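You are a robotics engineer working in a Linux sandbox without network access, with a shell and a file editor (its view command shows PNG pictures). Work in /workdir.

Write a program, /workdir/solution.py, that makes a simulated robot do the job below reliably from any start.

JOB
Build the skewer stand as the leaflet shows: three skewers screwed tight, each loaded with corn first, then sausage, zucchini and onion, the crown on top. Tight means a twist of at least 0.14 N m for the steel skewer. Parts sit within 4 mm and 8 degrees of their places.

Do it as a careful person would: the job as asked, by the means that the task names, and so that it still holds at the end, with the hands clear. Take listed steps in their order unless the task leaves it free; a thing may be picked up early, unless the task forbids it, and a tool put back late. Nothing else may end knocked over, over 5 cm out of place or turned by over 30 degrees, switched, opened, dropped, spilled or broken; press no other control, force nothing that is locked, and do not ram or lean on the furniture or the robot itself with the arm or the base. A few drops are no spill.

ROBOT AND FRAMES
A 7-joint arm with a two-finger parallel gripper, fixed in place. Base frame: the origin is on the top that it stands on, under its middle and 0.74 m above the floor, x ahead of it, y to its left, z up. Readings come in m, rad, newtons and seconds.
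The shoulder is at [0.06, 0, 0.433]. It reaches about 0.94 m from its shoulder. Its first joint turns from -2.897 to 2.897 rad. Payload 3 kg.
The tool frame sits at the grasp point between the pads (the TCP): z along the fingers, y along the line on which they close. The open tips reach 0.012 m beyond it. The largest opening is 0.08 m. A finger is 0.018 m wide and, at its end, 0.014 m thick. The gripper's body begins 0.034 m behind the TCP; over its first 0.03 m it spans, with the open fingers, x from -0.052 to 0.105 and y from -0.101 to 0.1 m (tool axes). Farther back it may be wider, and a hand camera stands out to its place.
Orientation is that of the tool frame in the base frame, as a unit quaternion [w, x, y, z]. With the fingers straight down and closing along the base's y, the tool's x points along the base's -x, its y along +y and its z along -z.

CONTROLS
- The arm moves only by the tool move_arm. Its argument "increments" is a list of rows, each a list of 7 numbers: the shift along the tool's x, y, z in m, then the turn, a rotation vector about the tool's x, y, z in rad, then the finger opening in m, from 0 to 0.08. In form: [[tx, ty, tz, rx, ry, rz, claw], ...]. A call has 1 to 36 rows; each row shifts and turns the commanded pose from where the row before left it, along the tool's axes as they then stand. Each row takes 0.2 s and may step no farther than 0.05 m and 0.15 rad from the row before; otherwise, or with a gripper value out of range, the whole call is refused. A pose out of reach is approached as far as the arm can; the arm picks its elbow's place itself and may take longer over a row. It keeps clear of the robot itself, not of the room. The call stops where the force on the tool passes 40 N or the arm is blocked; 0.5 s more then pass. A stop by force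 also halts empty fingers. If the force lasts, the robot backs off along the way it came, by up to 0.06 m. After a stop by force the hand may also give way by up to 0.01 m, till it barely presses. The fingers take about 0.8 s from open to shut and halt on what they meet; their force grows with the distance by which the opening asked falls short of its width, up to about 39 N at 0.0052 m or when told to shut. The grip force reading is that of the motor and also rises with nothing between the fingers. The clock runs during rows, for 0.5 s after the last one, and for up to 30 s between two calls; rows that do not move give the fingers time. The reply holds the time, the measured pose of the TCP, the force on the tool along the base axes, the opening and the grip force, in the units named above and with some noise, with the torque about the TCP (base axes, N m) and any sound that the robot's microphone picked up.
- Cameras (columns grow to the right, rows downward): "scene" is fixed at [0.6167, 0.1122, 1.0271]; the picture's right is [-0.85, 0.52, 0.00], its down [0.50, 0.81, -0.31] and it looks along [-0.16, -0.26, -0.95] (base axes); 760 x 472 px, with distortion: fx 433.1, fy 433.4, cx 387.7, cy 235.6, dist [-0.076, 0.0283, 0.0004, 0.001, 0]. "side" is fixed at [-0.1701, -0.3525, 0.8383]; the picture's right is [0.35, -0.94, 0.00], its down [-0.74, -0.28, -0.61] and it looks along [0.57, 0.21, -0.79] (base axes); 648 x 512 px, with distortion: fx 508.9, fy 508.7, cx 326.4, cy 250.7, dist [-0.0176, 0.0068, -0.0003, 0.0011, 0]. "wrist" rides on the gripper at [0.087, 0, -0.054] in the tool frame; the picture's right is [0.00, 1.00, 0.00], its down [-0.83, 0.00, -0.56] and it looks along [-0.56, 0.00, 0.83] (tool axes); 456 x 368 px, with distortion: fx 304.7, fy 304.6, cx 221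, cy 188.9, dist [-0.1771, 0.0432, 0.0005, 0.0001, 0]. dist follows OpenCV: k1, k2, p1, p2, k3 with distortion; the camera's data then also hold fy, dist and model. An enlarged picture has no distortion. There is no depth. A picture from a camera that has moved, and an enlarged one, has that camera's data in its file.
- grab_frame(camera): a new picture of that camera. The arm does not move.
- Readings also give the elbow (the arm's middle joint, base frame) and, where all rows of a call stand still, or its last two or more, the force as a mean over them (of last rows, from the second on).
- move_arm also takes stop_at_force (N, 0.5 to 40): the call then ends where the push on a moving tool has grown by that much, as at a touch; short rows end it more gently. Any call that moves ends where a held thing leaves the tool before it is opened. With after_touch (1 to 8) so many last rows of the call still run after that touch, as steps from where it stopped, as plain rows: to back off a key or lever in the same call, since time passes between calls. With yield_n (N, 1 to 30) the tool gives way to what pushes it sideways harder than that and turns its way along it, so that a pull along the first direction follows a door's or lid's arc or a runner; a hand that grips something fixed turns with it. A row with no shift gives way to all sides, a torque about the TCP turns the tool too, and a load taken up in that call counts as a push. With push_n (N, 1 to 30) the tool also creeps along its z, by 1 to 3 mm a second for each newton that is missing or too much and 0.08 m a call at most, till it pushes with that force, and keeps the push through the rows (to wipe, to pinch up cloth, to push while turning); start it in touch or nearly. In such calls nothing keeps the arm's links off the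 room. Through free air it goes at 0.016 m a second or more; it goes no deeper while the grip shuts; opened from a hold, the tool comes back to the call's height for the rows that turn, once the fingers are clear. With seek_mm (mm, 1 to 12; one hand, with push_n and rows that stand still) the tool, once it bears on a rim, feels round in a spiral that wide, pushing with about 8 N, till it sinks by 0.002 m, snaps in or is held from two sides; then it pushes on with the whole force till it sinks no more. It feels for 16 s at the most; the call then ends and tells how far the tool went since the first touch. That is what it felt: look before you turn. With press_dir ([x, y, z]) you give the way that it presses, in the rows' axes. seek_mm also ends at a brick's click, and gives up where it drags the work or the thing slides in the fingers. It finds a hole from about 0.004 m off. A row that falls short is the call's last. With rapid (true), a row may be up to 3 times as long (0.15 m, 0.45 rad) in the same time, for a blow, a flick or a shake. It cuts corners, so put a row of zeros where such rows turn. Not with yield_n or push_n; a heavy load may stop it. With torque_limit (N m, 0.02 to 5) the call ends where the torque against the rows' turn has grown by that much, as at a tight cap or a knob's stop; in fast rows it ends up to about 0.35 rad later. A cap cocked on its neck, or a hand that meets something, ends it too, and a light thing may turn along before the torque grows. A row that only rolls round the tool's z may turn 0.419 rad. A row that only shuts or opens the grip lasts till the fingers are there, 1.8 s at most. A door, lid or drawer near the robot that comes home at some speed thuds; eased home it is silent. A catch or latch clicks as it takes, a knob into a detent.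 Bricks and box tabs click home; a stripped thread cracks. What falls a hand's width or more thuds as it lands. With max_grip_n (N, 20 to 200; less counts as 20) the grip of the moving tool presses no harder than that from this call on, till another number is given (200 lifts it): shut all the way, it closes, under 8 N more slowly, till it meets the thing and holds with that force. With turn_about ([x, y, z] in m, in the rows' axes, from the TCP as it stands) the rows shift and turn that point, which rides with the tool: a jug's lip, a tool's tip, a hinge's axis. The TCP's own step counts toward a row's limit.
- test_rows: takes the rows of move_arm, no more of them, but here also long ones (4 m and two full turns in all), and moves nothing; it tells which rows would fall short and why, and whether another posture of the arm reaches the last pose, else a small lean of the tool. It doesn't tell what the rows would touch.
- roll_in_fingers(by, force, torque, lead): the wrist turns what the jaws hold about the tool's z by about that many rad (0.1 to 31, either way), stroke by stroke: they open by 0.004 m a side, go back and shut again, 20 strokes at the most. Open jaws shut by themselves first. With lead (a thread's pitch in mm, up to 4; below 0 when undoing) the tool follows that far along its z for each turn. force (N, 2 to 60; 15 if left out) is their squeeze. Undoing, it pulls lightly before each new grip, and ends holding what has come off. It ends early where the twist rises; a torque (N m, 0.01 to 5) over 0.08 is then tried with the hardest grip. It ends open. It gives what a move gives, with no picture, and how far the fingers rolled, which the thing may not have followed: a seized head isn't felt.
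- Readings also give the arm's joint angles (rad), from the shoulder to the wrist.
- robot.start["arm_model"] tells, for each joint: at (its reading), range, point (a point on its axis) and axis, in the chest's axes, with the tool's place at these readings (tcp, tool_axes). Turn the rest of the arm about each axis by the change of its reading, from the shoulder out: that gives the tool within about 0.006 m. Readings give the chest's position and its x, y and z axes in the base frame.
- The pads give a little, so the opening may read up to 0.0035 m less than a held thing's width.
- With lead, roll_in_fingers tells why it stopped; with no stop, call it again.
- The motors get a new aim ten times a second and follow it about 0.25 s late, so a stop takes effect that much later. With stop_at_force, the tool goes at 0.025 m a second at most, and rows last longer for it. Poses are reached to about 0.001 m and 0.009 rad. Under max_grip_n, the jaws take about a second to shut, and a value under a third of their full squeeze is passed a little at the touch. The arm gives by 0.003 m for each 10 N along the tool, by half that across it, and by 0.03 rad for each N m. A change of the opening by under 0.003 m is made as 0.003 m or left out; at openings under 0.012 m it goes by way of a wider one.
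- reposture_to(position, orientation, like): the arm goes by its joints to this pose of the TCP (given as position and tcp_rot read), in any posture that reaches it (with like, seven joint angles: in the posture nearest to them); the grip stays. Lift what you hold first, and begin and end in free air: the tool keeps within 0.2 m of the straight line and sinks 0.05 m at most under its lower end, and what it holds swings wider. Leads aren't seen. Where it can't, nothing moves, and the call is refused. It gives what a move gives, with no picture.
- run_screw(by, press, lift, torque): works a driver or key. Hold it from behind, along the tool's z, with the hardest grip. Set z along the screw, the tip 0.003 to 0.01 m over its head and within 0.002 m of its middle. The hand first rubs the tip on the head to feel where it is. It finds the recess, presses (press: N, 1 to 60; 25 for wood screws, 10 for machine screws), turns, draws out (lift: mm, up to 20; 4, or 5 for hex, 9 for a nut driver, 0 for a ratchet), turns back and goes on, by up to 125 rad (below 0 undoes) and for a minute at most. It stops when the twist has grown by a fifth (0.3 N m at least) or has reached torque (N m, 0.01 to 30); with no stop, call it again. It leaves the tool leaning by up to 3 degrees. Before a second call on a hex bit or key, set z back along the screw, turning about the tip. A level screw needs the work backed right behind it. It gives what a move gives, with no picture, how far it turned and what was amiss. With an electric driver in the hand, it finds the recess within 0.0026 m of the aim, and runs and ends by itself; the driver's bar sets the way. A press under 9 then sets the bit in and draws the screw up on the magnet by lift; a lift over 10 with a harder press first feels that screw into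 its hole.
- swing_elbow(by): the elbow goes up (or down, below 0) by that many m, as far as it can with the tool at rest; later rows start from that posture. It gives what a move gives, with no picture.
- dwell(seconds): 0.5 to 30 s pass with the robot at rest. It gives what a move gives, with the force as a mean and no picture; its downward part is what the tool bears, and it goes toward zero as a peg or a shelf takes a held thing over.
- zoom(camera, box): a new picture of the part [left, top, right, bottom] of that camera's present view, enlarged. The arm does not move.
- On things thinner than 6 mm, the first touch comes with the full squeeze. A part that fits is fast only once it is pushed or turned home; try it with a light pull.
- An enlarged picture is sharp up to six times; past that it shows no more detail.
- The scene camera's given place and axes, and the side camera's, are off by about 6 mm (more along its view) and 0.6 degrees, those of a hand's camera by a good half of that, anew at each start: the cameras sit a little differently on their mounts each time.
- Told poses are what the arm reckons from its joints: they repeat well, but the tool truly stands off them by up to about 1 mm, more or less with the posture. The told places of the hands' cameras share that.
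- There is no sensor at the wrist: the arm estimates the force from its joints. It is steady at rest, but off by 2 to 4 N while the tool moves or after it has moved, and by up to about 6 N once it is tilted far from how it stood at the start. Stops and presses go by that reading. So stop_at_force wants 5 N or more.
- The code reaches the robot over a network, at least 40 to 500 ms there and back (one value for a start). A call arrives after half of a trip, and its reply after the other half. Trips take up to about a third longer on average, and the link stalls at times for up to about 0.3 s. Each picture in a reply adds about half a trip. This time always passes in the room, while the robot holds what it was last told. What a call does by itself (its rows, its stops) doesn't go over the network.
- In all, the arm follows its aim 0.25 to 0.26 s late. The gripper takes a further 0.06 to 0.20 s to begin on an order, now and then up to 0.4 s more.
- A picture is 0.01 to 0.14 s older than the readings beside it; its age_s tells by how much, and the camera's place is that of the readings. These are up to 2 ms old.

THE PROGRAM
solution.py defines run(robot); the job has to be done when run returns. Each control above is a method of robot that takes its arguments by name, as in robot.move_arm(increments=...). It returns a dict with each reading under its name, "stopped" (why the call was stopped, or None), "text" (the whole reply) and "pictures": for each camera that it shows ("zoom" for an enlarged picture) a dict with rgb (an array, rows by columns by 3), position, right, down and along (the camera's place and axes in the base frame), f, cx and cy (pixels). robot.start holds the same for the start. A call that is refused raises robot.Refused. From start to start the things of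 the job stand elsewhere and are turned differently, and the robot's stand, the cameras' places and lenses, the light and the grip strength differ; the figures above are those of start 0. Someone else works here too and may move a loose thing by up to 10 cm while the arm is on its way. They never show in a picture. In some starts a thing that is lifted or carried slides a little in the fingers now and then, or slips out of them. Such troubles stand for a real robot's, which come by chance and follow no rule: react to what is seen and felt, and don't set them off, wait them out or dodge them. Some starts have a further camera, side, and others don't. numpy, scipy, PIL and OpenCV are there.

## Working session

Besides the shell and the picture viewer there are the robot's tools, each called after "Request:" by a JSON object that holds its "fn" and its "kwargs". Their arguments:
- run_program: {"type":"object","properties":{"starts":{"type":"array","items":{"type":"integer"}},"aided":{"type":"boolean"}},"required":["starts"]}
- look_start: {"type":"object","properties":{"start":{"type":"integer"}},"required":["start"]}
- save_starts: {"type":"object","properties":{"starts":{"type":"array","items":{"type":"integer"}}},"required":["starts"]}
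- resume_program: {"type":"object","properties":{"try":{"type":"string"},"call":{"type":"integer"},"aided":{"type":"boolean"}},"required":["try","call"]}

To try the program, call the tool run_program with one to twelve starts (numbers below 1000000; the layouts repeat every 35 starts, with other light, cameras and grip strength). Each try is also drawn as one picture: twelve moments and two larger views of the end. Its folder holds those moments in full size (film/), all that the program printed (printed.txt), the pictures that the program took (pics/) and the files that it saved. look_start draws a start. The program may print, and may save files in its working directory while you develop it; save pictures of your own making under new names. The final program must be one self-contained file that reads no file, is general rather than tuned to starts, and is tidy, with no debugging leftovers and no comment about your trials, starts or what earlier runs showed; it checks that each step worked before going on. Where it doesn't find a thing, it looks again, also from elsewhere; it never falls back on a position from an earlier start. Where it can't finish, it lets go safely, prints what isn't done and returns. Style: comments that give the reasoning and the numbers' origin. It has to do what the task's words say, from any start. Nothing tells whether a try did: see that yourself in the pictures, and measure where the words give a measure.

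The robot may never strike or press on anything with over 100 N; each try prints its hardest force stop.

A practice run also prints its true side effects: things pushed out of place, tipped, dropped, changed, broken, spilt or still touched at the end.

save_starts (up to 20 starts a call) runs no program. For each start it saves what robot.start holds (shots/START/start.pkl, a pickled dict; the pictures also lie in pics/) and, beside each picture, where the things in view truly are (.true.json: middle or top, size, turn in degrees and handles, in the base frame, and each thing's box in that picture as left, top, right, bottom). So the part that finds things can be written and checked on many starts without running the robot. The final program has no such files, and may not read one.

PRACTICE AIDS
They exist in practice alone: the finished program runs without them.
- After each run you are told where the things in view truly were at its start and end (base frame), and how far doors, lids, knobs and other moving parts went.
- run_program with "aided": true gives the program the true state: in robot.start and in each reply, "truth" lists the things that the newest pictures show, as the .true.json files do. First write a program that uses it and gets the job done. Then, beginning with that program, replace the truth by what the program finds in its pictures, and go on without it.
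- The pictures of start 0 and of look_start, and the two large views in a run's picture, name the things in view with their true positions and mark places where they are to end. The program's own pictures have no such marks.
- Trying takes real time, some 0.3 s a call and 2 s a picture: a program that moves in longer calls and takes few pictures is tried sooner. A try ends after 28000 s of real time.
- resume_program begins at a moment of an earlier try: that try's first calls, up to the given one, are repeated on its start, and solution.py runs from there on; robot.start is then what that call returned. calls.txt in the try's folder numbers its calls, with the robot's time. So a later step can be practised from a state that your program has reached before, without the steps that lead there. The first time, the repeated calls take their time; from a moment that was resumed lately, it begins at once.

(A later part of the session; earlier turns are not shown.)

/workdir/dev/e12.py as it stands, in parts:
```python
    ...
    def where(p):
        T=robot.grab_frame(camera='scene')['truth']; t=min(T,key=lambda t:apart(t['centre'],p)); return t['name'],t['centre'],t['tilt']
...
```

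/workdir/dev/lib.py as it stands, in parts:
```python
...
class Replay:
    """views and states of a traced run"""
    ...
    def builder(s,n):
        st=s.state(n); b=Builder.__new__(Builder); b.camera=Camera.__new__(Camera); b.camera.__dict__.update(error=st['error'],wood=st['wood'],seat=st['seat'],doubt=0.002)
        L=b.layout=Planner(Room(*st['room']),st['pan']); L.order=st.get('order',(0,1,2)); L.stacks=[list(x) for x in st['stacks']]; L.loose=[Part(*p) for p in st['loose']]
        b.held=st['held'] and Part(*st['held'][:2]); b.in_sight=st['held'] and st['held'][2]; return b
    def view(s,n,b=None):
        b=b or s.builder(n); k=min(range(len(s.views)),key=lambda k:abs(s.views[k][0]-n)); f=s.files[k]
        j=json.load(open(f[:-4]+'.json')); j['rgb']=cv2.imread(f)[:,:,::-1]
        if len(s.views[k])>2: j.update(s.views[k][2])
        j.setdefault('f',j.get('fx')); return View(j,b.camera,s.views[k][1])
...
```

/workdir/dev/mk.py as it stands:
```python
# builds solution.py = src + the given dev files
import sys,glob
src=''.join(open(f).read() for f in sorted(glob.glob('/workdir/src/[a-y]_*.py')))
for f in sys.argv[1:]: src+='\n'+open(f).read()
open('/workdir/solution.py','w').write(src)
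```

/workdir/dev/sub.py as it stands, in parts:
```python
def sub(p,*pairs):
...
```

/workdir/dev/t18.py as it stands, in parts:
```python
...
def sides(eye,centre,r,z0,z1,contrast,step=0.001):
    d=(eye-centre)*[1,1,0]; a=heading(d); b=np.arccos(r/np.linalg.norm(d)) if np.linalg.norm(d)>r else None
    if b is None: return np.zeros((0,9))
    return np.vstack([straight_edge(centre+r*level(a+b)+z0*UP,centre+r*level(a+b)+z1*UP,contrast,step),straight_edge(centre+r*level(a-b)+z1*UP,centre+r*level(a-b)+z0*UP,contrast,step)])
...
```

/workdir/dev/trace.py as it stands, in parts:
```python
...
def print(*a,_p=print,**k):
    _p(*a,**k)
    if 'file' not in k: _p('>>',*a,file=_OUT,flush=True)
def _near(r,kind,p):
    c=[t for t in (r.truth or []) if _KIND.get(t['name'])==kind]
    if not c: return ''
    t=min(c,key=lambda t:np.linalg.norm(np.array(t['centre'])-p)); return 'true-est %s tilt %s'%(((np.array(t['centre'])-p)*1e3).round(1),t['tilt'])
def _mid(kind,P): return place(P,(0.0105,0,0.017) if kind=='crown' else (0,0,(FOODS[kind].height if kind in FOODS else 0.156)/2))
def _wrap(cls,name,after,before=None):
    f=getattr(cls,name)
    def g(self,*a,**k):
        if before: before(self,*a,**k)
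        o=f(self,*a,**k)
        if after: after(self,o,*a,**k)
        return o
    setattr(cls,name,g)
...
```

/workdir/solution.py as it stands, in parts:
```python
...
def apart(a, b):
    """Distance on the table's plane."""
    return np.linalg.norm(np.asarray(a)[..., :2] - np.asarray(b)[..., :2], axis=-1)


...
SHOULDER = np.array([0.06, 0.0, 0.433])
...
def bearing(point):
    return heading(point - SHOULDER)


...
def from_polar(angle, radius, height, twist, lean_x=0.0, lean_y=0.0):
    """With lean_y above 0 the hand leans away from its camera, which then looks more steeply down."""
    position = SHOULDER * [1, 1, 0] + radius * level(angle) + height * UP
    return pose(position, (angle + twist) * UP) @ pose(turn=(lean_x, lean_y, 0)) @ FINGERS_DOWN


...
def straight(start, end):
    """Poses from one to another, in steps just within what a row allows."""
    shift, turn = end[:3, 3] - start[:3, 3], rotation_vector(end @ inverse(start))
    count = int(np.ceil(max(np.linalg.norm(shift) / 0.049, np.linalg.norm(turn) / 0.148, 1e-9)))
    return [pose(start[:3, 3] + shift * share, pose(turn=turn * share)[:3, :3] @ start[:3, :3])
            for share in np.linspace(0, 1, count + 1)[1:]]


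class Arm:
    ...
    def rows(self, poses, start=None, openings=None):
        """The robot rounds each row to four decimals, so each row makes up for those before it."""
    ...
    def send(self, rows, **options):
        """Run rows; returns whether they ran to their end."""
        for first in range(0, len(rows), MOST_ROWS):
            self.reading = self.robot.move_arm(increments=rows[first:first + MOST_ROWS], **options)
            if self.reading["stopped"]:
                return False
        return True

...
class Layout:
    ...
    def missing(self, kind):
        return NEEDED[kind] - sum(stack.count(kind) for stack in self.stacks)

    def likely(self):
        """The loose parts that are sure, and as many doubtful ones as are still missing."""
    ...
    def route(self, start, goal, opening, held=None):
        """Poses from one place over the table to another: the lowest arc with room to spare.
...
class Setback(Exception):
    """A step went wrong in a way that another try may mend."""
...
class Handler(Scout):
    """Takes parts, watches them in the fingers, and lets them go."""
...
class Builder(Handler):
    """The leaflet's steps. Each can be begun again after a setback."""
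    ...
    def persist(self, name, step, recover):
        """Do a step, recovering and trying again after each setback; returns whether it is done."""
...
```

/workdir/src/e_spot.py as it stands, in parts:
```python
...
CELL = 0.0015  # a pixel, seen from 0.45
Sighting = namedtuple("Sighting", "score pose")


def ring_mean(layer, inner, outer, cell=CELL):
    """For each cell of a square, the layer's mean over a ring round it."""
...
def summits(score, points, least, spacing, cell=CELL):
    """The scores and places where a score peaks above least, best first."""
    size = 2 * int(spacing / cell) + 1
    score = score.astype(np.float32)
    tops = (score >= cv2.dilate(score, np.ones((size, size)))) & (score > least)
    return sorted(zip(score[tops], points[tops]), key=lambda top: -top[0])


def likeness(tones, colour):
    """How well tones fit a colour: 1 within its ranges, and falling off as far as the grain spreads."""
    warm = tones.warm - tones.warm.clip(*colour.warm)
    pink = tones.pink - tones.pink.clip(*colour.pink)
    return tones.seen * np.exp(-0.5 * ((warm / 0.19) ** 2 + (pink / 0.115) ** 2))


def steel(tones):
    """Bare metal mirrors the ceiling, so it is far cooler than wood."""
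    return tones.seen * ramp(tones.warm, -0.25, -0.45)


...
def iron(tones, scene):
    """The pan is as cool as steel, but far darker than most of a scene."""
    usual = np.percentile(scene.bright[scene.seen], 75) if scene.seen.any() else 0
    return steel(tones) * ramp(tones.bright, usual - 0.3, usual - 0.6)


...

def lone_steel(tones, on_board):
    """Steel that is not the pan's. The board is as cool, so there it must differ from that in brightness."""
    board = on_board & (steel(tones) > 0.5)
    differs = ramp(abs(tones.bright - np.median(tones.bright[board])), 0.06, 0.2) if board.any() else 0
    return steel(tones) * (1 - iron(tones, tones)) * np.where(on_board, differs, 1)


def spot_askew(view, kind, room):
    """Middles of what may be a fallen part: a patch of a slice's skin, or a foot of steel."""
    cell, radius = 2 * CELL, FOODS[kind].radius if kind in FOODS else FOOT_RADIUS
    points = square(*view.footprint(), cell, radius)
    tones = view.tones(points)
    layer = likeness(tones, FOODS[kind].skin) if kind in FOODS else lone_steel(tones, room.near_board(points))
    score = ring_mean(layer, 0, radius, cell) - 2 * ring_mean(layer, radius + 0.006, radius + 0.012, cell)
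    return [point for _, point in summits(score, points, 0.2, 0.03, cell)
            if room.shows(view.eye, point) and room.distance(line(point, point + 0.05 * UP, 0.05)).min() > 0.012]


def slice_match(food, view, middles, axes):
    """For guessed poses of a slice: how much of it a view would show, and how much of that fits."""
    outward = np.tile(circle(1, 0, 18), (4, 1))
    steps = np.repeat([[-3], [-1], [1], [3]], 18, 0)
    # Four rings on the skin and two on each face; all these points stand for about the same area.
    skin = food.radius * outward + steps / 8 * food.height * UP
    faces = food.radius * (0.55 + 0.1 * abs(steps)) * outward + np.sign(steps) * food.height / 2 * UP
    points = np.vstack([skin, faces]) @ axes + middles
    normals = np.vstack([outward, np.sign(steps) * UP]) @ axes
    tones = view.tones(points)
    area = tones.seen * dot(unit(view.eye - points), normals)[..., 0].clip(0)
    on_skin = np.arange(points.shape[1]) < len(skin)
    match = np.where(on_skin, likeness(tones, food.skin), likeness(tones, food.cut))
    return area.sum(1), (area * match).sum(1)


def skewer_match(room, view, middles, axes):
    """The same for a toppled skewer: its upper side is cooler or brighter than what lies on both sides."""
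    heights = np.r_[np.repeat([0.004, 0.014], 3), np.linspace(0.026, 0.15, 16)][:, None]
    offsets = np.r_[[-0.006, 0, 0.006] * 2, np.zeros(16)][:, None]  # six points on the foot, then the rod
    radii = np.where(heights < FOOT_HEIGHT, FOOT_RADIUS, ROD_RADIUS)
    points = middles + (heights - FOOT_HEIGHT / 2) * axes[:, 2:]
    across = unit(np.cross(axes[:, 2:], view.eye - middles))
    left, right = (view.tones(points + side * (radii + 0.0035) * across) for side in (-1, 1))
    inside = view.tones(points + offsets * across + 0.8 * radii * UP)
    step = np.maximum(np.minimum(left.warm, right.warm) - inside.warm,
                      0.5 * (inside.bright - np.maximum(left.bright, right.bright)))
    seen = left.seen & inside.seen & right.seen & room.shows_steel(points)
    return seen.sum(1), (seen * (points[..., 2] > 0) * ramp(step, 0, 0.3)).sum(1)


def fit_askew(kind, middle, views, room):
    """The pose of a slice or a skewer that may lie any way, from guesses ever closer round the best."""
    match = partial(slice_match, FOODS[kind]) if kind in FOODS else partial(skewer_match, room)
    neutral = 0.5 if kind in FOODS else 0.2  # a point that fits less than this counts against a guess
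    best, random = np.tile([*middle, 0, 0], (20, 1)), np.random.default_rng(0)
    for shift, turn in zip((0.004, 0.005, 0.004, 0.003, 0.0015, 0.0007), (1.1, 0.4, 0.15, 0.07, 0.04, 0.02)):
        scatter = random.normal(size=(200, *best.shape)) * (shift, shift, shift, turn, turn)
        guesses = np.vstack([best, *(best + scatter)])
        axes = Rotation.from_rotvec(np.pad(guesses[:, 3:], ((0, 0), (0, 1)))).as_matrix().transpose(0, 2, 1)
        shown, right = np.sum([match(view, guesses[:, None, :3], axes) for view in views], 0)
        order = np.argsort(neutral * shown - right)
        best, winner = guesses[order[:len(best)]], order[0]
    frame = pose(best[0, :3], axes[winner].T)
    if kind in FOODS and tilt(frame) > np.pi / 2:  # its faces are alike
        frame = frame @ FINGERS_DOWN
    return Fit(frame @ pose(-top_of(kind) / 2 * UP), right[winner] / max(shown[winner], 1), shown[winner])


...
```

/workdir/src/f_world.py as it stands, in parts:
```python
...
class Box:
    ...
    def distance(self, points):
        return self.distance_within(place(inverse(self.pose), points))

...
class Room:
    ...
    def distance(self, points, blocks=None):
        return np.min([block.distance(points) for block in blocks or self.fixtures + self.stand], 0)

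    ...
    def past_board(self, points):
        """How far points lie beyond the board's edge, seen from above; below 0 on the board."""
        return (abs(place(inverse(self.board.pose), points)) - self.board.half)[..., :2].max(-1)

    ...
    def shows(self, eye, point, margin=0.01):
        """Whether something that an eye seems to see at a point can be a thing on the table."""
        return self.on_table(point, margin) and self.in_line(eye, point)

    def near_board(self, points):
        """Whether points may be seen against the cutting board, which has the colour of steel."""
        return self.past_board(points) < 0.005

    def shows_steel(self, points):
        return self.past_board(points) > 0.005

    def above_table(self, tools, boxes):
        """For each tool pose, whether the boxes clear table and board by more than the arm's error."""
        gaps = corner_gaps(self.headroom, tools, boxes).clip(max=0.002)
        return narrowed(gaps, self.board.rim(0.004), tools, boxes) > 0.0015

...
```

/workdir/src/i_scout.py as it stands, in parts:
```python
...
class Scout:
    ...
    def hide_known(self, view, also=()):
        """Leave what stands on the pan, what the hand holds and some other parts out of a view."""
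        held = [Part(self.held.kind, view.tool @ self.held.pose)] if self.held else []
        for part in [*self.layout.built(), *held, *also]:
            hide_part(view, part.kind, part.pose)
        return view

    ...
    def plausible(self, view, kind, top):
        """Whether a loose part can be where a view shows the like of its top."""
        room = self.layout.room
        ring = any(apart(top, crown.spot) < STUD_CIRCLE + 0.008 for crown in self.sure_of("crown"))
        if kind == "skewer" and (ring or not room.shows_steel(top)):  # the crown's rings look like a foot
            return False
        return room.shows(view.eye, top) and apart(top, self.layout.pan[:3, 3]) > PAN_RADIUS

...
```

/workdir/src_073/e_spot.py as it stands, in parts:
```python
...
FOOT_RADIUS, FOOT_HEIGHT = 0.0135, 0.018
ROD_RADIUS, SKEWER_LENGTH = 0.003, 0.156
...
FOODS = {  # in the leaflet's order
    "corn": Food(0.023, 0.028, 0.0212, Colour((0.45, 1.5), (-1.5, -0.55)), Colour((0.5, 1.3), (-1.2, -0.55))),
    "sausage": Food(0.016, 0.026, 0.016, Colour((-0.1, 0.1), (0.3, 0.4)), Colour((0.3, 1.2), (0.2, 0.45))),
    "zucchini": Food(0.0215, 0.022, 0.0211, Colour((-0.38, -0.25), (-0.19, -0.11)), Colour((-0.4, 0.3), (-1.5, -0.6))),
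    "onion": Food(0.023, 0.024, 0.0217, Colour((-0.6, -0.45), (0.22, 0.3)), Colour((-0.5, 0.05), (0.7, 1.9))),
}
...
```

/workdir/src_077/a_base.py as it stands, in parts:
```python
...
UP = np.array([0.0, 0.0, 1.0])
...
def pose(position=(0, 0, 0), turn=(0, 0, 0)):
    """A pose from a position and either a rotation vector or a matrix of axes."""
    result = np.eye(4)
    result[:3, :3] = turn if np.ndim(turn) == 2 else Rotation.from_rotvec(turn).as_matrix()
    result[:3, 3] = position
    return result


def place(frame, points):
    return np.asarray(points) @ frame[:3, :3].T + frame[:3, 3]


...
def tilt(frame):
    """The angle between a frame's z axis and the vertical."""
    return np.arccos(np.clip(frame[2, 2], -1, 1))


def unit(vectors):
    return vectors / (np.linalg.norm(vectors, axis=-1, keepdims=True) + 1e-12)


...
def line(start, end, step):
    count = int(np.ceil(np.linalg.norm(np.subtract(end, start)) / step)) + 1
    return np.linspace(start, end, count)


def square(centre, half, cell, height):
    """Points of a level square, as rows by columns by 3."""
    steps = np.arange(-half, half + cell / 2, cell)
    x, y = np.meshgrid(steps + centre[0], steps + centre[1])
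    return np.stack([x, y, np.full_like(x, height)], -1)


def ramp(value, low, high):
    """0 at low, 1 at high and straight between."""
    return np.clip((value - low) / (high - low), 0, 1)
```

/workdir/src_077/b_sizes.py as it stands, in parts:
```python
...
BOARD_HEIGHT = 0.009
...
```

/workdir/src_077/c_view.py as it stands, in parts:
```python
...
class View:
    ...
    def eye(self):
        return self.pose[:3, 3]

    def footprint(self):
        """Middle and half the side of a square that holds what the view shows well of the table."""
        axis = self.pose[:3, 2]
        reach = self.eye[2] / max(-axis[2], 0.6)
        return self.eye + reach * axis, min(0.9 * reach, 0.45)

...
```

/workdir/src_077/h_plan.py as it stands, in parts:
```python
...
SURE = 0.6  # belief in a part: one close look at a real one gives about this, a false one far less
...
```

View /workdir/pics/v.png

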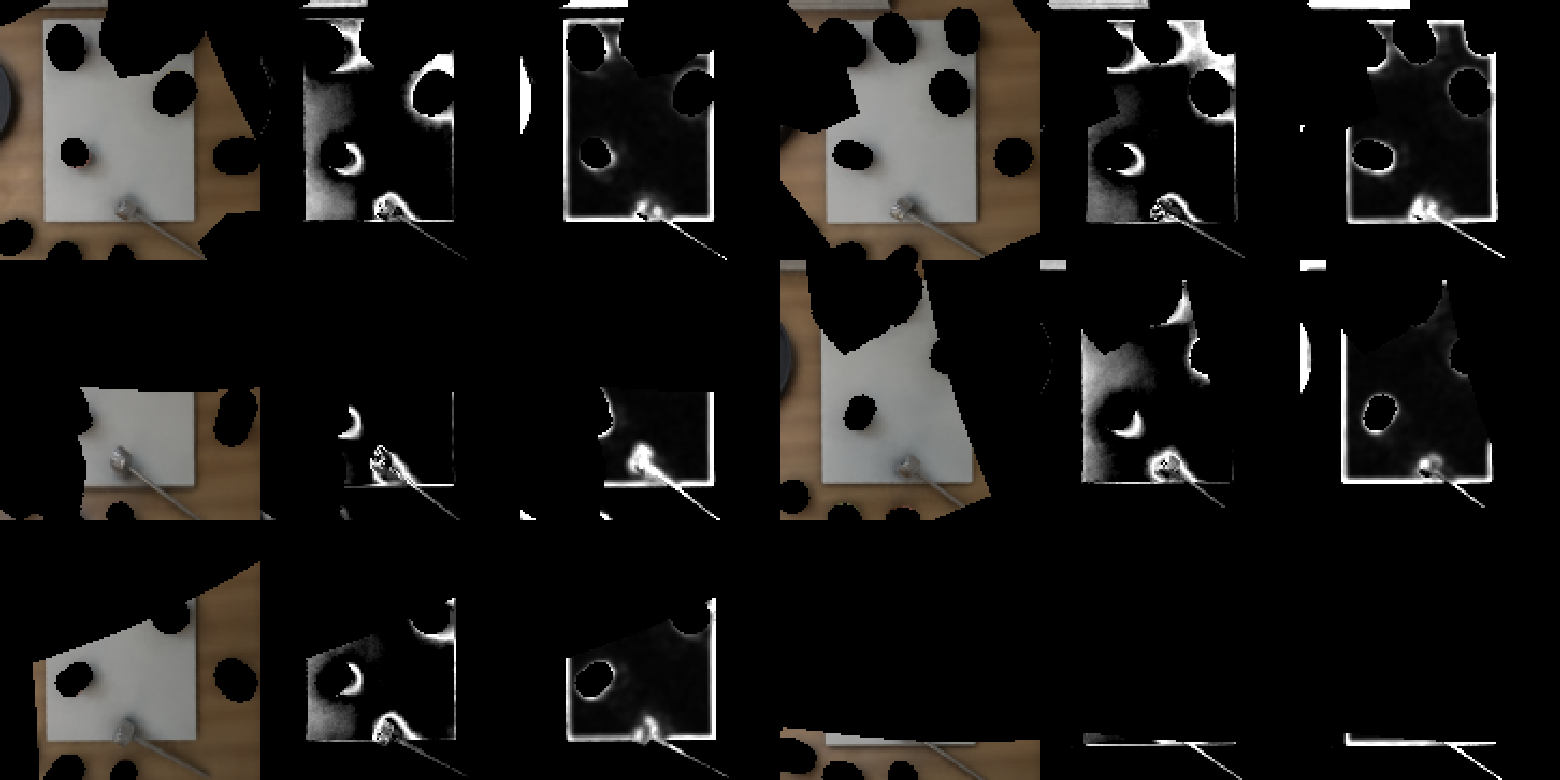

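```bash
cd /workdir && cat > /tmp/ed3.py <<'EOF'
import sys; sys.path.insert(0,'dev')
from sub import sub
sub('src/e_spot.py',
('''def lone_steel(''','''def slice_match('''),
'''def spot_askew(view, kind, room):
    """Middles of what may be a fallen part: a patch of a slice's skin, or a foot of steel."""
    cell, radius = 2 * CELL, FOODS[kind].radius if kind in FOODS else FOOT_RADIUS
    points = square(*view.footprint(), cell, radius)
    tones, beyond = view.tones(points), room.past_board(points)
    if kind in FOODS:
        layer = likeness(tones, FOODS[kind].skin)
    else:  # the board has the colour of steel, but only its edge glints as a knurled foot does
        rough = ring_mean(abs(tones.bright - ring_mean(tones.bright, 0, 0.006, cell)), 0, 0.005, cell)
        stands_out = np.where(beyond < -BOARD_FRINGE, ramp(rough, 0.025, 0.06), beyond > BOARD_FRINGE)
        layer = steel(tones) * (1 - iron(tones, tones)) * stands_out
    score = ring_mean(layer, 0, radius, cell) - 2 * ring_mean(layer, radius + 0.006, radius + 0.012, cell)
    return [point for _, point in summits(score, points, 0.2, 0.03, cell) if room.shows(view.eye, point)
            and room.distance(line(point, point + 0.05 * UP, 0.05)).min() > 0.012]


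''',
'''Sighting = namedtuple("Sighting", "score pose")
''','''BOARD_FRINGE = 0.005  # how far the board's edge may show beside its place, by blur and slant
Sighting = namedtuple("Sighting", "score pose")
''',
('''def skewer_match(''','''def fit_askew('''),
'''def skewer_match(room, view, middles, axes):
    """The same for a toppled skewer: its upper side is cooler or brighter than what lies on both sides.

    On the board, which is as cool, it is darker or brighter instead.
    """
    heights = np.r_[np.repeat([0.004, 0.014], 3), np.linspace(0.026, 0.15, 16)][:, None]
    offsets = np.r_[[-0.006, 0, 0.006] * 2, np.zeros(16)][:, None]  # six points on the foot, then the rod
    radii = np.where(heights < FOOT_HEIGHT, FOOT_RADIUS, ROD_RADIUS)
    points = middles + (heights - FOOT_HEIGHT / 2) * axes[:, 2:]
    across, beyond = unit(np.cross(axes[:, 2:], view.eye - middles)), room.past_board(points)
    left, right = (view.tones(points + side * (radii + 0.0035) * across) for side in (-1, 1))
    inside = view.tones(points + offsets * across + 0.8 * radii * UP)
    brighter = inside.bright - np.maximum(left.bright, right.bright)
    step = np.where(beyond < 0, 2 * abs(brighter) * steel(inside),
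                    np.maximum(np.minimum(left.warm, right.warm) - inside.warm, 0.5 * brighter))
    seen = left.seen & inside.seen & right.seen & (abs(beyond) > BOARD_FRINGE)
    return seen.sum(1), (seen * (points[..., 2] > 0) * ramp(step, 0, 0.3)).sum(1)


''')
sub('src/f_world.py',
('''    def near_board(self''','''    def above_table('''),'')
sub('src/i_scout.py',
'''        if kind == "skewer" and (ring or not room.shows_steel(top)):  # the crown's rings look like a foot
            return False
''','''        if kind == "skewer" and (ring or room.past_board(top) < BOARD_FRINGE):
            return False  # the crown's rings and the board's corners look like a foot
''')
EOF
python3 /tmp/ed3.py; cd dev; cat > t159.py <<'EOF'
from lib import *
R=Replay('077_start163'); ims=[]; V=[]
for n in (337,339,343,353,364,366,370,400,404,421,425,443):
    b=R.builder(n); v=R.view(n,b); room=b.layout.room
    b.hide_known(v,[p for p in b.layout.loose if p.belief>=SURE]); V.append(v)
    print(n,[a.round(3).tolist() for a in spot_askew(v,'skewer',room)])
for idx in ((0,1,2),(3,5,2),(4,7,8),(0,3,9)):
  for m in ([0.528,-0.176,0.014],[0.535,-0.185,0.014],[0.47,-0.22,0.014],[0.59,-0.29,0.014],[0.44,-0.17,0.014],[0.6,-0.17,0.014]):
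    f=fit_askew('skewer',np.array(m),[V[k] for k in idx],room); print(idx,m,'%.2f %d'%(f.support,f.count),place(f.pose,0.078*UP).round(3),'tilt %.0f'%np.degrees(tilt(f.pose)),f.pose[:3,2].round(2))
EOF
python3 t159.py
```

```text
337 [[0.51, -0.157, 0.014], [0.6, -0.364, 0.014], [0.408, -0.415, 0.014]]
339 [[0.506, -0.163, 0.014], [0.452, -0.415, 0.014], [0.443, -0.361, 0.014], [0.53, -0.418, 0.014], [0.404, -0.259, 0.014], [0.407, -0.16, 0.014]]
343 [[0.507, -0.181, 0.014]]
353 [[0.519, -0.164, 0.014], [0.603, -0.161, 0.014]]
364 [[0.518, -0.164, 0.014], [0.404, -0.389, 0.014], [0.599, -0.371, 0.014], [0.602, -0.161, 0.014]]
366 [[0.516, -0.159, 0.014], [0.6, -0.159, 0.014]]
370 []
400 [[0.506, -0.161, 0.014], [0.452, -0.413, 0.014], [0.536, -0.419, 0.014]]
404 [[0.509, -0.182, 0.014], [0.605, -0.167, 0.014], [0.605, -0.254, 0.014]]
421 [[0.516, -0.16, 0.014]]
425 []
443 [[0.516, -0.156, 0.014], [0.561, -0.417, 0.014]]
(0, 1, 2) [0.528, -0.176, 0.014] 0.77 61 [ 0.529 -0.161  0.074] tilt 3 [-0.04 -0.04  1.  ]
(0, 1, 2) [0.535, -0.185, 0.014] 0.88 58 [ 0.568 -0.129  0.008] tilt 95 [ 0.8   0.59 -0.09]
(0, 1, 2) [0.47, -0.22, 0.014] 0.77 60 [ 0.527 -0.164  0.011] tilt 92 [ 0.74  0.67 -0.03]
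(0, 1, 2) [0.59, -0.29, 0.014] 0.80 36 [ 0.578 -0.276  0.069] tilt 26 [-0.36  0.24  0.9 ]
(0, 1, 2) [0.44, -0.17, 0.014] 0.52 51 [ 0.523 -0.16   0.009] tilt 102 [ 0.91  0.35 -0.21]
(0, 1, 2) [0.6, -0.17, 0.014] 0.49 65 [ 0.536 -0.151  0.037] tilt 70 [-0.94 -0.02  0.34]
(3, 5, 2) [0.528, -0.176, 0.014] 0.93 55 [ 0.567 -0.128  0.012] tilt 96 [ 0.82  0.57 -0.1 ]
(3, 5, 2) [0.535, -0.185, 0.014] 0.81 58 [ 0.573 -0.13   0.002] tilt 89 [0.77 0.64 0.02]
(3, 5, 2) [0.47, -0.22, 0.014] 0.72 63 [ 0.523 -0.169  0.009] tilt 87 [0.71 0.7  0.06]
(3, 5, 2) [0.59, -0.29, 0.014] 0.99 22 [ 0.586 -0.303  0.084] tilt 7 [-0.05 -0.12  0.99]
(3, 5, 2) [0.44, -0.17, 0.014] 0.56 48 [ 0.527 -0.154  0.011] tilt 105 [ 0.94  0.21 -0.25]
(3, 5, 2) [0.6, -0.17, 0.014] 0.60 44 [ 0.528 -0.152  0.022] tilt 80 [-0.98 -0.11  0.17]
(4, 7, 8) [0.528, -0.176, 0.014] 0.89 54 [ 0.572 -0.126  0.011] tilt 94 [ 0.79  0.61 -0.07]
(4, 7, 8) [0.535, -0.185, 0.014] 0.81 58 [ 0.504 -0.155  0.07 ] tilt 25 [-0.43  0.05  0.9 ]
(4, 7, 8) [0.47, -0.22, 0.014] 0.75 63 [ 0.524 -0.169  0.011] tilt 87 [0.71 0.7  0.06]
(4, 7, 8) [0.59, -0.29, 0.014] 0.65 36 [ 0.551 -0.267  0.063] tilt 39 [-0.51  0.36  0.78]
(4, 7, 8) [0.44, -0.17, 0.014] 0.52 51 [ 0.525 -0.159  0.007] tilt 99 [ 0.93  0.34 -0.15]
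(4, 7, 8) [0.6, -0.17, 0.014] 0.64 43 [ 0.525 -0.156  0.032] tilt 55 [-0.8  -0.19  0.57]
(0, 3, 9) [0.528, -0.176, 0.014] 0.77 63 [ 0.502 -0.181  0.077] tilt 10 [-0.01 -0.18  0.98]
(0, 3, 9) [0.535, -0.185, 0.014] 0.75 64 [ 0.502 -0.18   0.074] tilt 9 [-0.08 -0.13  0.99]
(0, 3, 9) [0.47, -0.22, 0.014] 0.75 60 [ 0.522 -0.171  0.017] tilt 91 [ 0.73  0.68 -0.02]
(0, 3, 9) [0.59, -0.29, 0.014] 0.88 28 [ 0.57  -0.286  0.073] tilt 17 [-0.28  0.04  0.96]
(0, 3, 9) [0.44, -0.17, 0.014] 0.51 60 [ 0.516 -0.156  0.021] tilt 94 [ 0.87  0.5  -0.07]
(0, 3, 9) [0.6, -0.17, 0.014] 0.59 45 [ 0.519 -0.157  0.038] tilt 61 [-0.86 -0.18  0.48]
```

```bash
cd /workdir && cat > /tmp/ed4.py <<'EOF'
import sys; sys.path.insert(0,'dev')
from sub import sub
sub('src/e_spot.py',
'''    step = np.where(beyond < 0, 2 * abs(brighter) * steel(inside),
                    np.maximum(np.minimum(left.warm, right.warm) - inside.warm, 0.5 * brighter))
''','''    darker = np.minimum(left.bright, right.bright) - inside.bright
    cooler = np.minimum(left.warm, right.warm) - inside.warm
    step = np.where(beyond < 0, 2 * np.maximum(darker, brighter), np.maximum(cooler, 0.5 * brighter))
''')
EOF
python3 /tmp/ed4.py; cd dev; sed -i 's/\[0.528,-0.176,0.014\],\[0.535,-0.185,0.014\]/[0.51,-0.16,0.014],[0.507,-0.181,0.014]/' t159.py; python3 t159.py | tail -24
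```

```text
(0, 1, 2) [0.51, -0.16, 0.014] 0.87 56 [ 0.572 -0.123  0.008] tilt 94 [ 0.83  0.56 -0.07]
(0, 1, 2) [0.507, -0.181, 0.014] 0.82 58 [ 0.565 -0.129  0.009] tilt 93 [ 0.82  0.56 -0.05]
(0, 1, 2) [0.47, -0.22, 0.014] 0.51 63 [ 0.521 -0.17   0.015] tilt 84 [0.7  0.7  0.11]
(0, 1, 2) [0.59, -0.29, 0.014] 0.63 24 [ 0.607 -0.352  0.025] tilt 89 [-0.01 -1.    0.01]
(0, 1, 2) [0.44, -0.17, 0.014] 0.49 41 [ 0.506 -0.152  0.066] tilt 59 [ 0.85 -0.12  0.51]
(0, 1, 2) [0.6, -0.17, 0.014] 0.55 56 [ 0.608 -0.238  0.026] tilt 89 [-0.01 -1.    0.02]
(3, 5, 2) [0.51, -0.16, 0.014] 0.87 55 [ 0.57  -0.125  0.011] tilt 98 [ 0.84  0.52 -0.13]
(3, 5, 2) [0.507, -0.181, 0.014] 0.84 55 [ 0.565 -0.128  0.01 ] tilt 94 [ 0.82  0.56 -0.07]
(3, 5, 2) [0.47, -0.22, 0.014] 0.54 60 [ 0.523 -0.168  0.014] tilt 87 [0.71 0.7  0.06]
(3, 5, 2) [0.59, -0.29, 0.014] 0.90 22 [ 0.598 -0.307  0.088] tilt 17 [-0.04 -0.29  0.96]
(3, 5, 2) [0.44, -0.17, 0.014] 0.41 54 [ 0.526 -0.145  0.017] tilt 95 [ 0.9   0.43 -0.08]
(3, 5, 2) [0.6, -0.17, 0.014] 0.81 35 [ 0.601 -0.193  0.079] tilt 33 [-0.11 -0.54  0.83]
(4, 7, 8) [0.51, -0.16, 0.014] 0.92 52 [ 0.573 -0.123  0.009] tilt 92 [ 0.82  0.57 -0.03]
(4, 7, 8) [0.507, -0.181, 0.014] 0.88 55 [ 0.565 -0.128  0.009] tilt 92 [ 0.82  0.57 -0.04]
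(4, 7, 8) [0.47, -0.22, 0.014] 0.55 63 [ 0.522 -0.169  0.017] tilt 83 [0.71 0.7  0.11]
(4, 7, 8) [0.59, -0.29, 0.014] 0.62 13 [ 0.551 -0.305  0.082] tilt 27 [-0.35 -0.29  0.89]
(4, 7, 8) [0.44, -0.17, 0.014] 0.50 60 [ 0.536 -0.147  0.012] tilt 93 [ 0.83  0.55 -0.04]
(4, 7, 8) [0.6, -0.17, 0.014] 0.55 62 [ 0.558 -0.149  0.072] tilt 36 [-0.59 -0.02  0.81]
(0, 3, 9) [0.51, -0.16, 0.014] 0.84 56 [ 0.563 -0.129  0.012] tilt 98 [ 0.84  0.53 -0.14]
(0, 3, 9) [0.507, -0.181, 0.014] 0.83 56 [ 0.563 -0.13   0.011] tilt 97 [ 0.84  0.54 -0.12]
(0, 3, 9) [0.47, -0.22, 0.014] 0.51 60 [ 0.518 -0.173  0.013] tilt 87 [0.73 0.69 0.05]
(0, 3, 9) [0.59, -0.29, 0.014] 0.87 37 [ 0.58  -0.28   0.095] tilt 21 [-0.36  0.02  0.93]
(0, 3, 9) [0.44, -0.17, 0.014] 0.53 33 [ 0.496 -0.148  0.044] tilt 69 [ 0.93 -0.07  0.35]
(0, 3, 9) [0.6, -0.17, 0.014] 0.83 44 [ 0.605 -0.225  0.032] tilt 85 [-0.05 -1.    0.09]
```

```bash
cd /workdir && cat > /tmp/ed5.py <<'EOF'
import sys; sys.path.insert(0,'dev')
from sub import sub
sub('src/e_spot.py',
('''def skewer_match(''','''def fit_askew('''),
'''def skewer_match(room, view, middles, axes):
    """The same for a toppled skewer: its upper side is cooler or brighter than what lies on both sides.

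    On the board, which is as cool, it is darker or brighter instead, and has nothing to lean on.
    """
    heights = np.r_[np.repeat([0.004, 0.014], 3), np.linspace(0.026, 0.15, 16)][:, None]
    offsets = np.r_[[-0.006, 0, 0.006] * 2, np.zeros(16)][:, None]  # six points on the foot, then the rod
    radii = np.where(heights < FOOT_HEIGHT, FOOT_RADIUS, ROD_RADIUS)
    points = middles + (heights - FOOT_HEIGHT / 2) * axes[:, 2:]
    across, sight = unit(np.cross(axes[:, 2:], view.eye - middles)), points - view.eye
    left, right = (view.tones(points + side * (radii + 0.0035) * across) for side in (-1, 1))
    inside = view.tones(points + offsets * across + 0.8 * radii * UP)
    brighter = inside.bright - np.maximum(left.bright, right.bright)
    darker = np.minimum(left.bright, right.bright) - inside.bright
    cooler = np.minimum(left.warm, right.warm) - inside.warm
    beyond = room.past_board(view.eye + sight * (BOARD_HEIGHT - view.eye[2]) / sight[..., 2:])
    low = points[..., 2] < BOARD_HEIGHT + 2 * FOOT_RADIUS
    step = np.where(beyond < 0, 2 * low * np.maximum(darker, brighter), np.maximum(cooler, 0.5 * brighter))
    seen = left.seen & inside.seen & right.seen & (abs(beyond) > BOARD_FRINGE)
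    return seen.sum(1), (seen * (points[..., 2] > 0) * ramp(step, 0, 0.3)).sum(1)


''')
EOF
python3 /tmp/ed5.py; cd dev; python3 t159.py | tail -24; cat e43.py
```

```text
(0, 1, 2) [0.51, -0.16, 0.014] 0.88 56 [ 0.572 -0.124  0.009] tilt 93 [ 0.83  0.56 -0.05]
(0, 1, 2) [0.507, -0.181, 0.014] 0.83 58 [ 0.565 -0.128  0.009] tilt 93 [ 0.82  0.57 -0.05]
(0, 1, 2) [0.47, -0.22, 0.014] 0.52 61 [ 0.524 -0.166  0.019] tilt 86 [0.7  0.71 0.06]
(0, 1, 2) [0.59, -0.29, 0.014] 0.45 13 [ 0.597 -0.36   0.029] tilt 69 [ 0.09 -0.93  0.36]
(0, 1, 2) [0.44, -0.17, 0.014] 0.40 55 [ 0.528 -0.143  0.015] tilt 92 [ 0.9   0.43 -0.04]
(0, 1, 2) [0.6, -0.17, 0.014] 0.45 34 [ 0.655 -0.11   0.033] tilt 76 [0.75 0.61 0.24]
(3, 5, 2) [0.51, -0.16, 0.014] 0.85 55 [ 0.566 -0.127  0.011] tilt 94 [ 0.83  0.56 -0.08]
(3, 5, 2) [0.507, -0.181, 0.014] 0.84 55 [ 0.566 -0.128  0.011] tilt 94 [ 0.83  0.56 -0.07]
(3, 5, 2) [0.47, -0.22, 0.014] 0.53 60 [ 0.523 -0.167  0.016] tilt 86 [0.71 0.71 0.06]
(3, 5, 2) [0.59, -0.29, 0.014] 0.93 9 [ 0.607 -0.328  0.059] tilt 38 [ 0.06 -0.61  0.79]
(3, 5, 2) [0.44, -0.17, 0.014] 0.43 52 [ 0.519 -0.149  0.018] tilt 96 [ 0.9   0.43 -0.1 ]
(3, 5, 2) [0.6, -0.17, 0.014] 0.62 15 [ 0.603 -0.193  0.067] tilt 31 [-0.07 -0.51  0.86]
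(4, 7, 8) [0.51, -0.16, 0.014] 0.90 54 [ 0.568 -0.126  0.009] tilt 93 [ 0.82  0.57 -0.05]
(4, 7, 8) [0.507, -0.181, 0.014] 0.88 55 [ 0.565 -0.128  0.009] tilt 92 [ 0.82  0.57 -0.04]
(4, 7, 8) [0.47, -0.22, 0.014] 0.56 60 [ 0.522 -0.169  0.017] tilt 83 [0.71 0.69 0.12]
(4, 7, 8) [0.59, -0.29, 0.014] 0.51 13 [ 0.597 -0.36   0.021] tilt 75 [ 0.13 -0.96  0.25]
(4, 7, 8) [0.44, -0.17, 0.014] 0.42 56 [ 0.53  -0.143  0.016] tilt 98 [ 0.89  0.43 -0.14]
(4, 7, 8) [0.6, -0.17, 0.014] 0.37 41 [ 0.542 -0.148  0.018] tilt 88 [-1.   -0.08  0.03]
(0, 3, 9) [0.51, -0.16, 0.014] 0.84 55 [ 0.562 -0.129  0.012] tilt 96 [ 0.83  0.54 -0.11]
(0, 3, 9) [0.507, -0.181, 0.014] 0.83 55 [ 0.563 -0.13   0.01 ] tilt 97 [ 0.83  0.54 -0.13]
(0, 3, 9) [0.47, -0.22, 0.014] 0.51 60 [ 0.518 -0.173  0.011] tilt 88 [0.72 0.69 0.03]
(0, 3, 9) [0.59, -0.29, 0.014] 0.52 18 [ 0.584 -0.289  0.086] tilt 16 [-0.27 -0.08  0.96]
(0, 3, 9) [0.44, -0.17, 0.014] 0.34 58 [ 0.517 -0.154  0.016] tilt 93 [ 0.89  0.46 -0.06]
(0, 3, 9) [0.6, -0.17, 0.014] 0.51 18 [ 0.677 -0.161  0.035] tilt 65 [0.91 0.02 0.42]
# practice rig: slices are let go over the pan, on their way to a tip
DROP={('corn',2),('sausage',2),('zucchini',3),('zucchini',1),('onion',2),('crown',1)}; _dropped=set(); _lower=Handler.lower_onto
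def _drop_first(self,plan,deep):
    key=(self.held.kind,self.layout.missing(self.held.kind))
    if key in DROP and key not in _dropped:
        _dropped.add(key); rng=np.random.default_rng(int(abs(self.layout.pan[0,3])*1e6)+len(_dropped))
        path=self.layout.route(self.arm.tool,plan.path[-1],0.01,self.held).path
        steps=[s for a,b in zip([self.arm.tool,*path],path) for s in straight(a,b)]
        near=[k for k,s in enumerate(steps) if apart(s[:3,3],self.layout.pan[:3,3])<0.085] or [len(steps)-1]; k=int(rng.choice(near))
        self.arm.opening=0.08; self.arm.send(self.arm.rows(steps[:k+1]+[steps[k]]*2,None,[0.0]*k+[0.08]*3))
        raise Setback('dropped on purpose at %d of %d'%(k,len(steps)))
    return _lower(self,plan,deep)
Handler.lower_onto=_drop_first
def _run(robot):
    b=Builder(robot)
    for name,step in b.steps().items():
        if 'tighten' in name: continue
        if not b.persist(name,step,b.recover): print('FAILED',name); break
    else: print('done')
TRIES=4
```

```bash
cd /workdir && cat > dev/e44.py <<'EOF'
# practice rig: each skewer is let go once over the cutting board
_dropped=set(); _lower=Handler.lower_onto
def _drop_first(self,plan,deep):
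    key=(self.held.kind,self.layout.missing(self.held.kind))
    if self.held.kind=='skewer' and key not in _dropped:
        _dropped.add(key); rng=np.random.default_rng(int(abs(self.layout.pan[0,3])*1e6)+len(_dropped))
        B=self.layout.room.board
        for _ in range(50):
            at=place(B.pose,B.half*rng.uniform(-0.7,0.7,3))
            if 0.34<apart(at,SHOULDER)<0.62 and min([apart(at,p.spot) for p in self.layout.likely()])>0.04: break
        else: return _lower(self,plan,deep)
        path=self.layout.route(self.arm.tool,from_polar(bearing(at),apart(at,SHOULDER),0.3,0.5),0.01,self.held).path
        steps=[s for a,b in zip([self.arm.tool,*path],path) for s in straight(a,b)]; k=len(steps)-1
        self.arm.opening=0.08; self.arm.send(self.arm.rows(steps+[steps[k]]*2,None,[0.0]*k+[0.08]*3))
        raise Setback('dropped on purpose')
    return _lower(self,plan,deep)
Handler.lower_onto=_drop_first
def _run(robot):
    b=Builder(robot)
    for name,step in b.steps().items():
        if 'tighten' in name or name.startswith('put'): continue
        if not b.persist(name,step,b.recover): print('FAILED',name); break
    else: print('done')
TRIES=4
_wrap(Handler,'stand_up',None,lambda s,f:print('fallen',f.kind,'past board %.3f'%s.layout.room.past_board(place(f.pose,0.009*UP)),_near(s.robot,f.kind,_mid(f.kind,f.pose))))
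EOF
awk 'length>110' src/*.py; python3 dev/mk.py dev/trace.py dev/e44.py && python3 -m pyflakes solution.py 2>/dev/null | head
```

```text
(no output)
```

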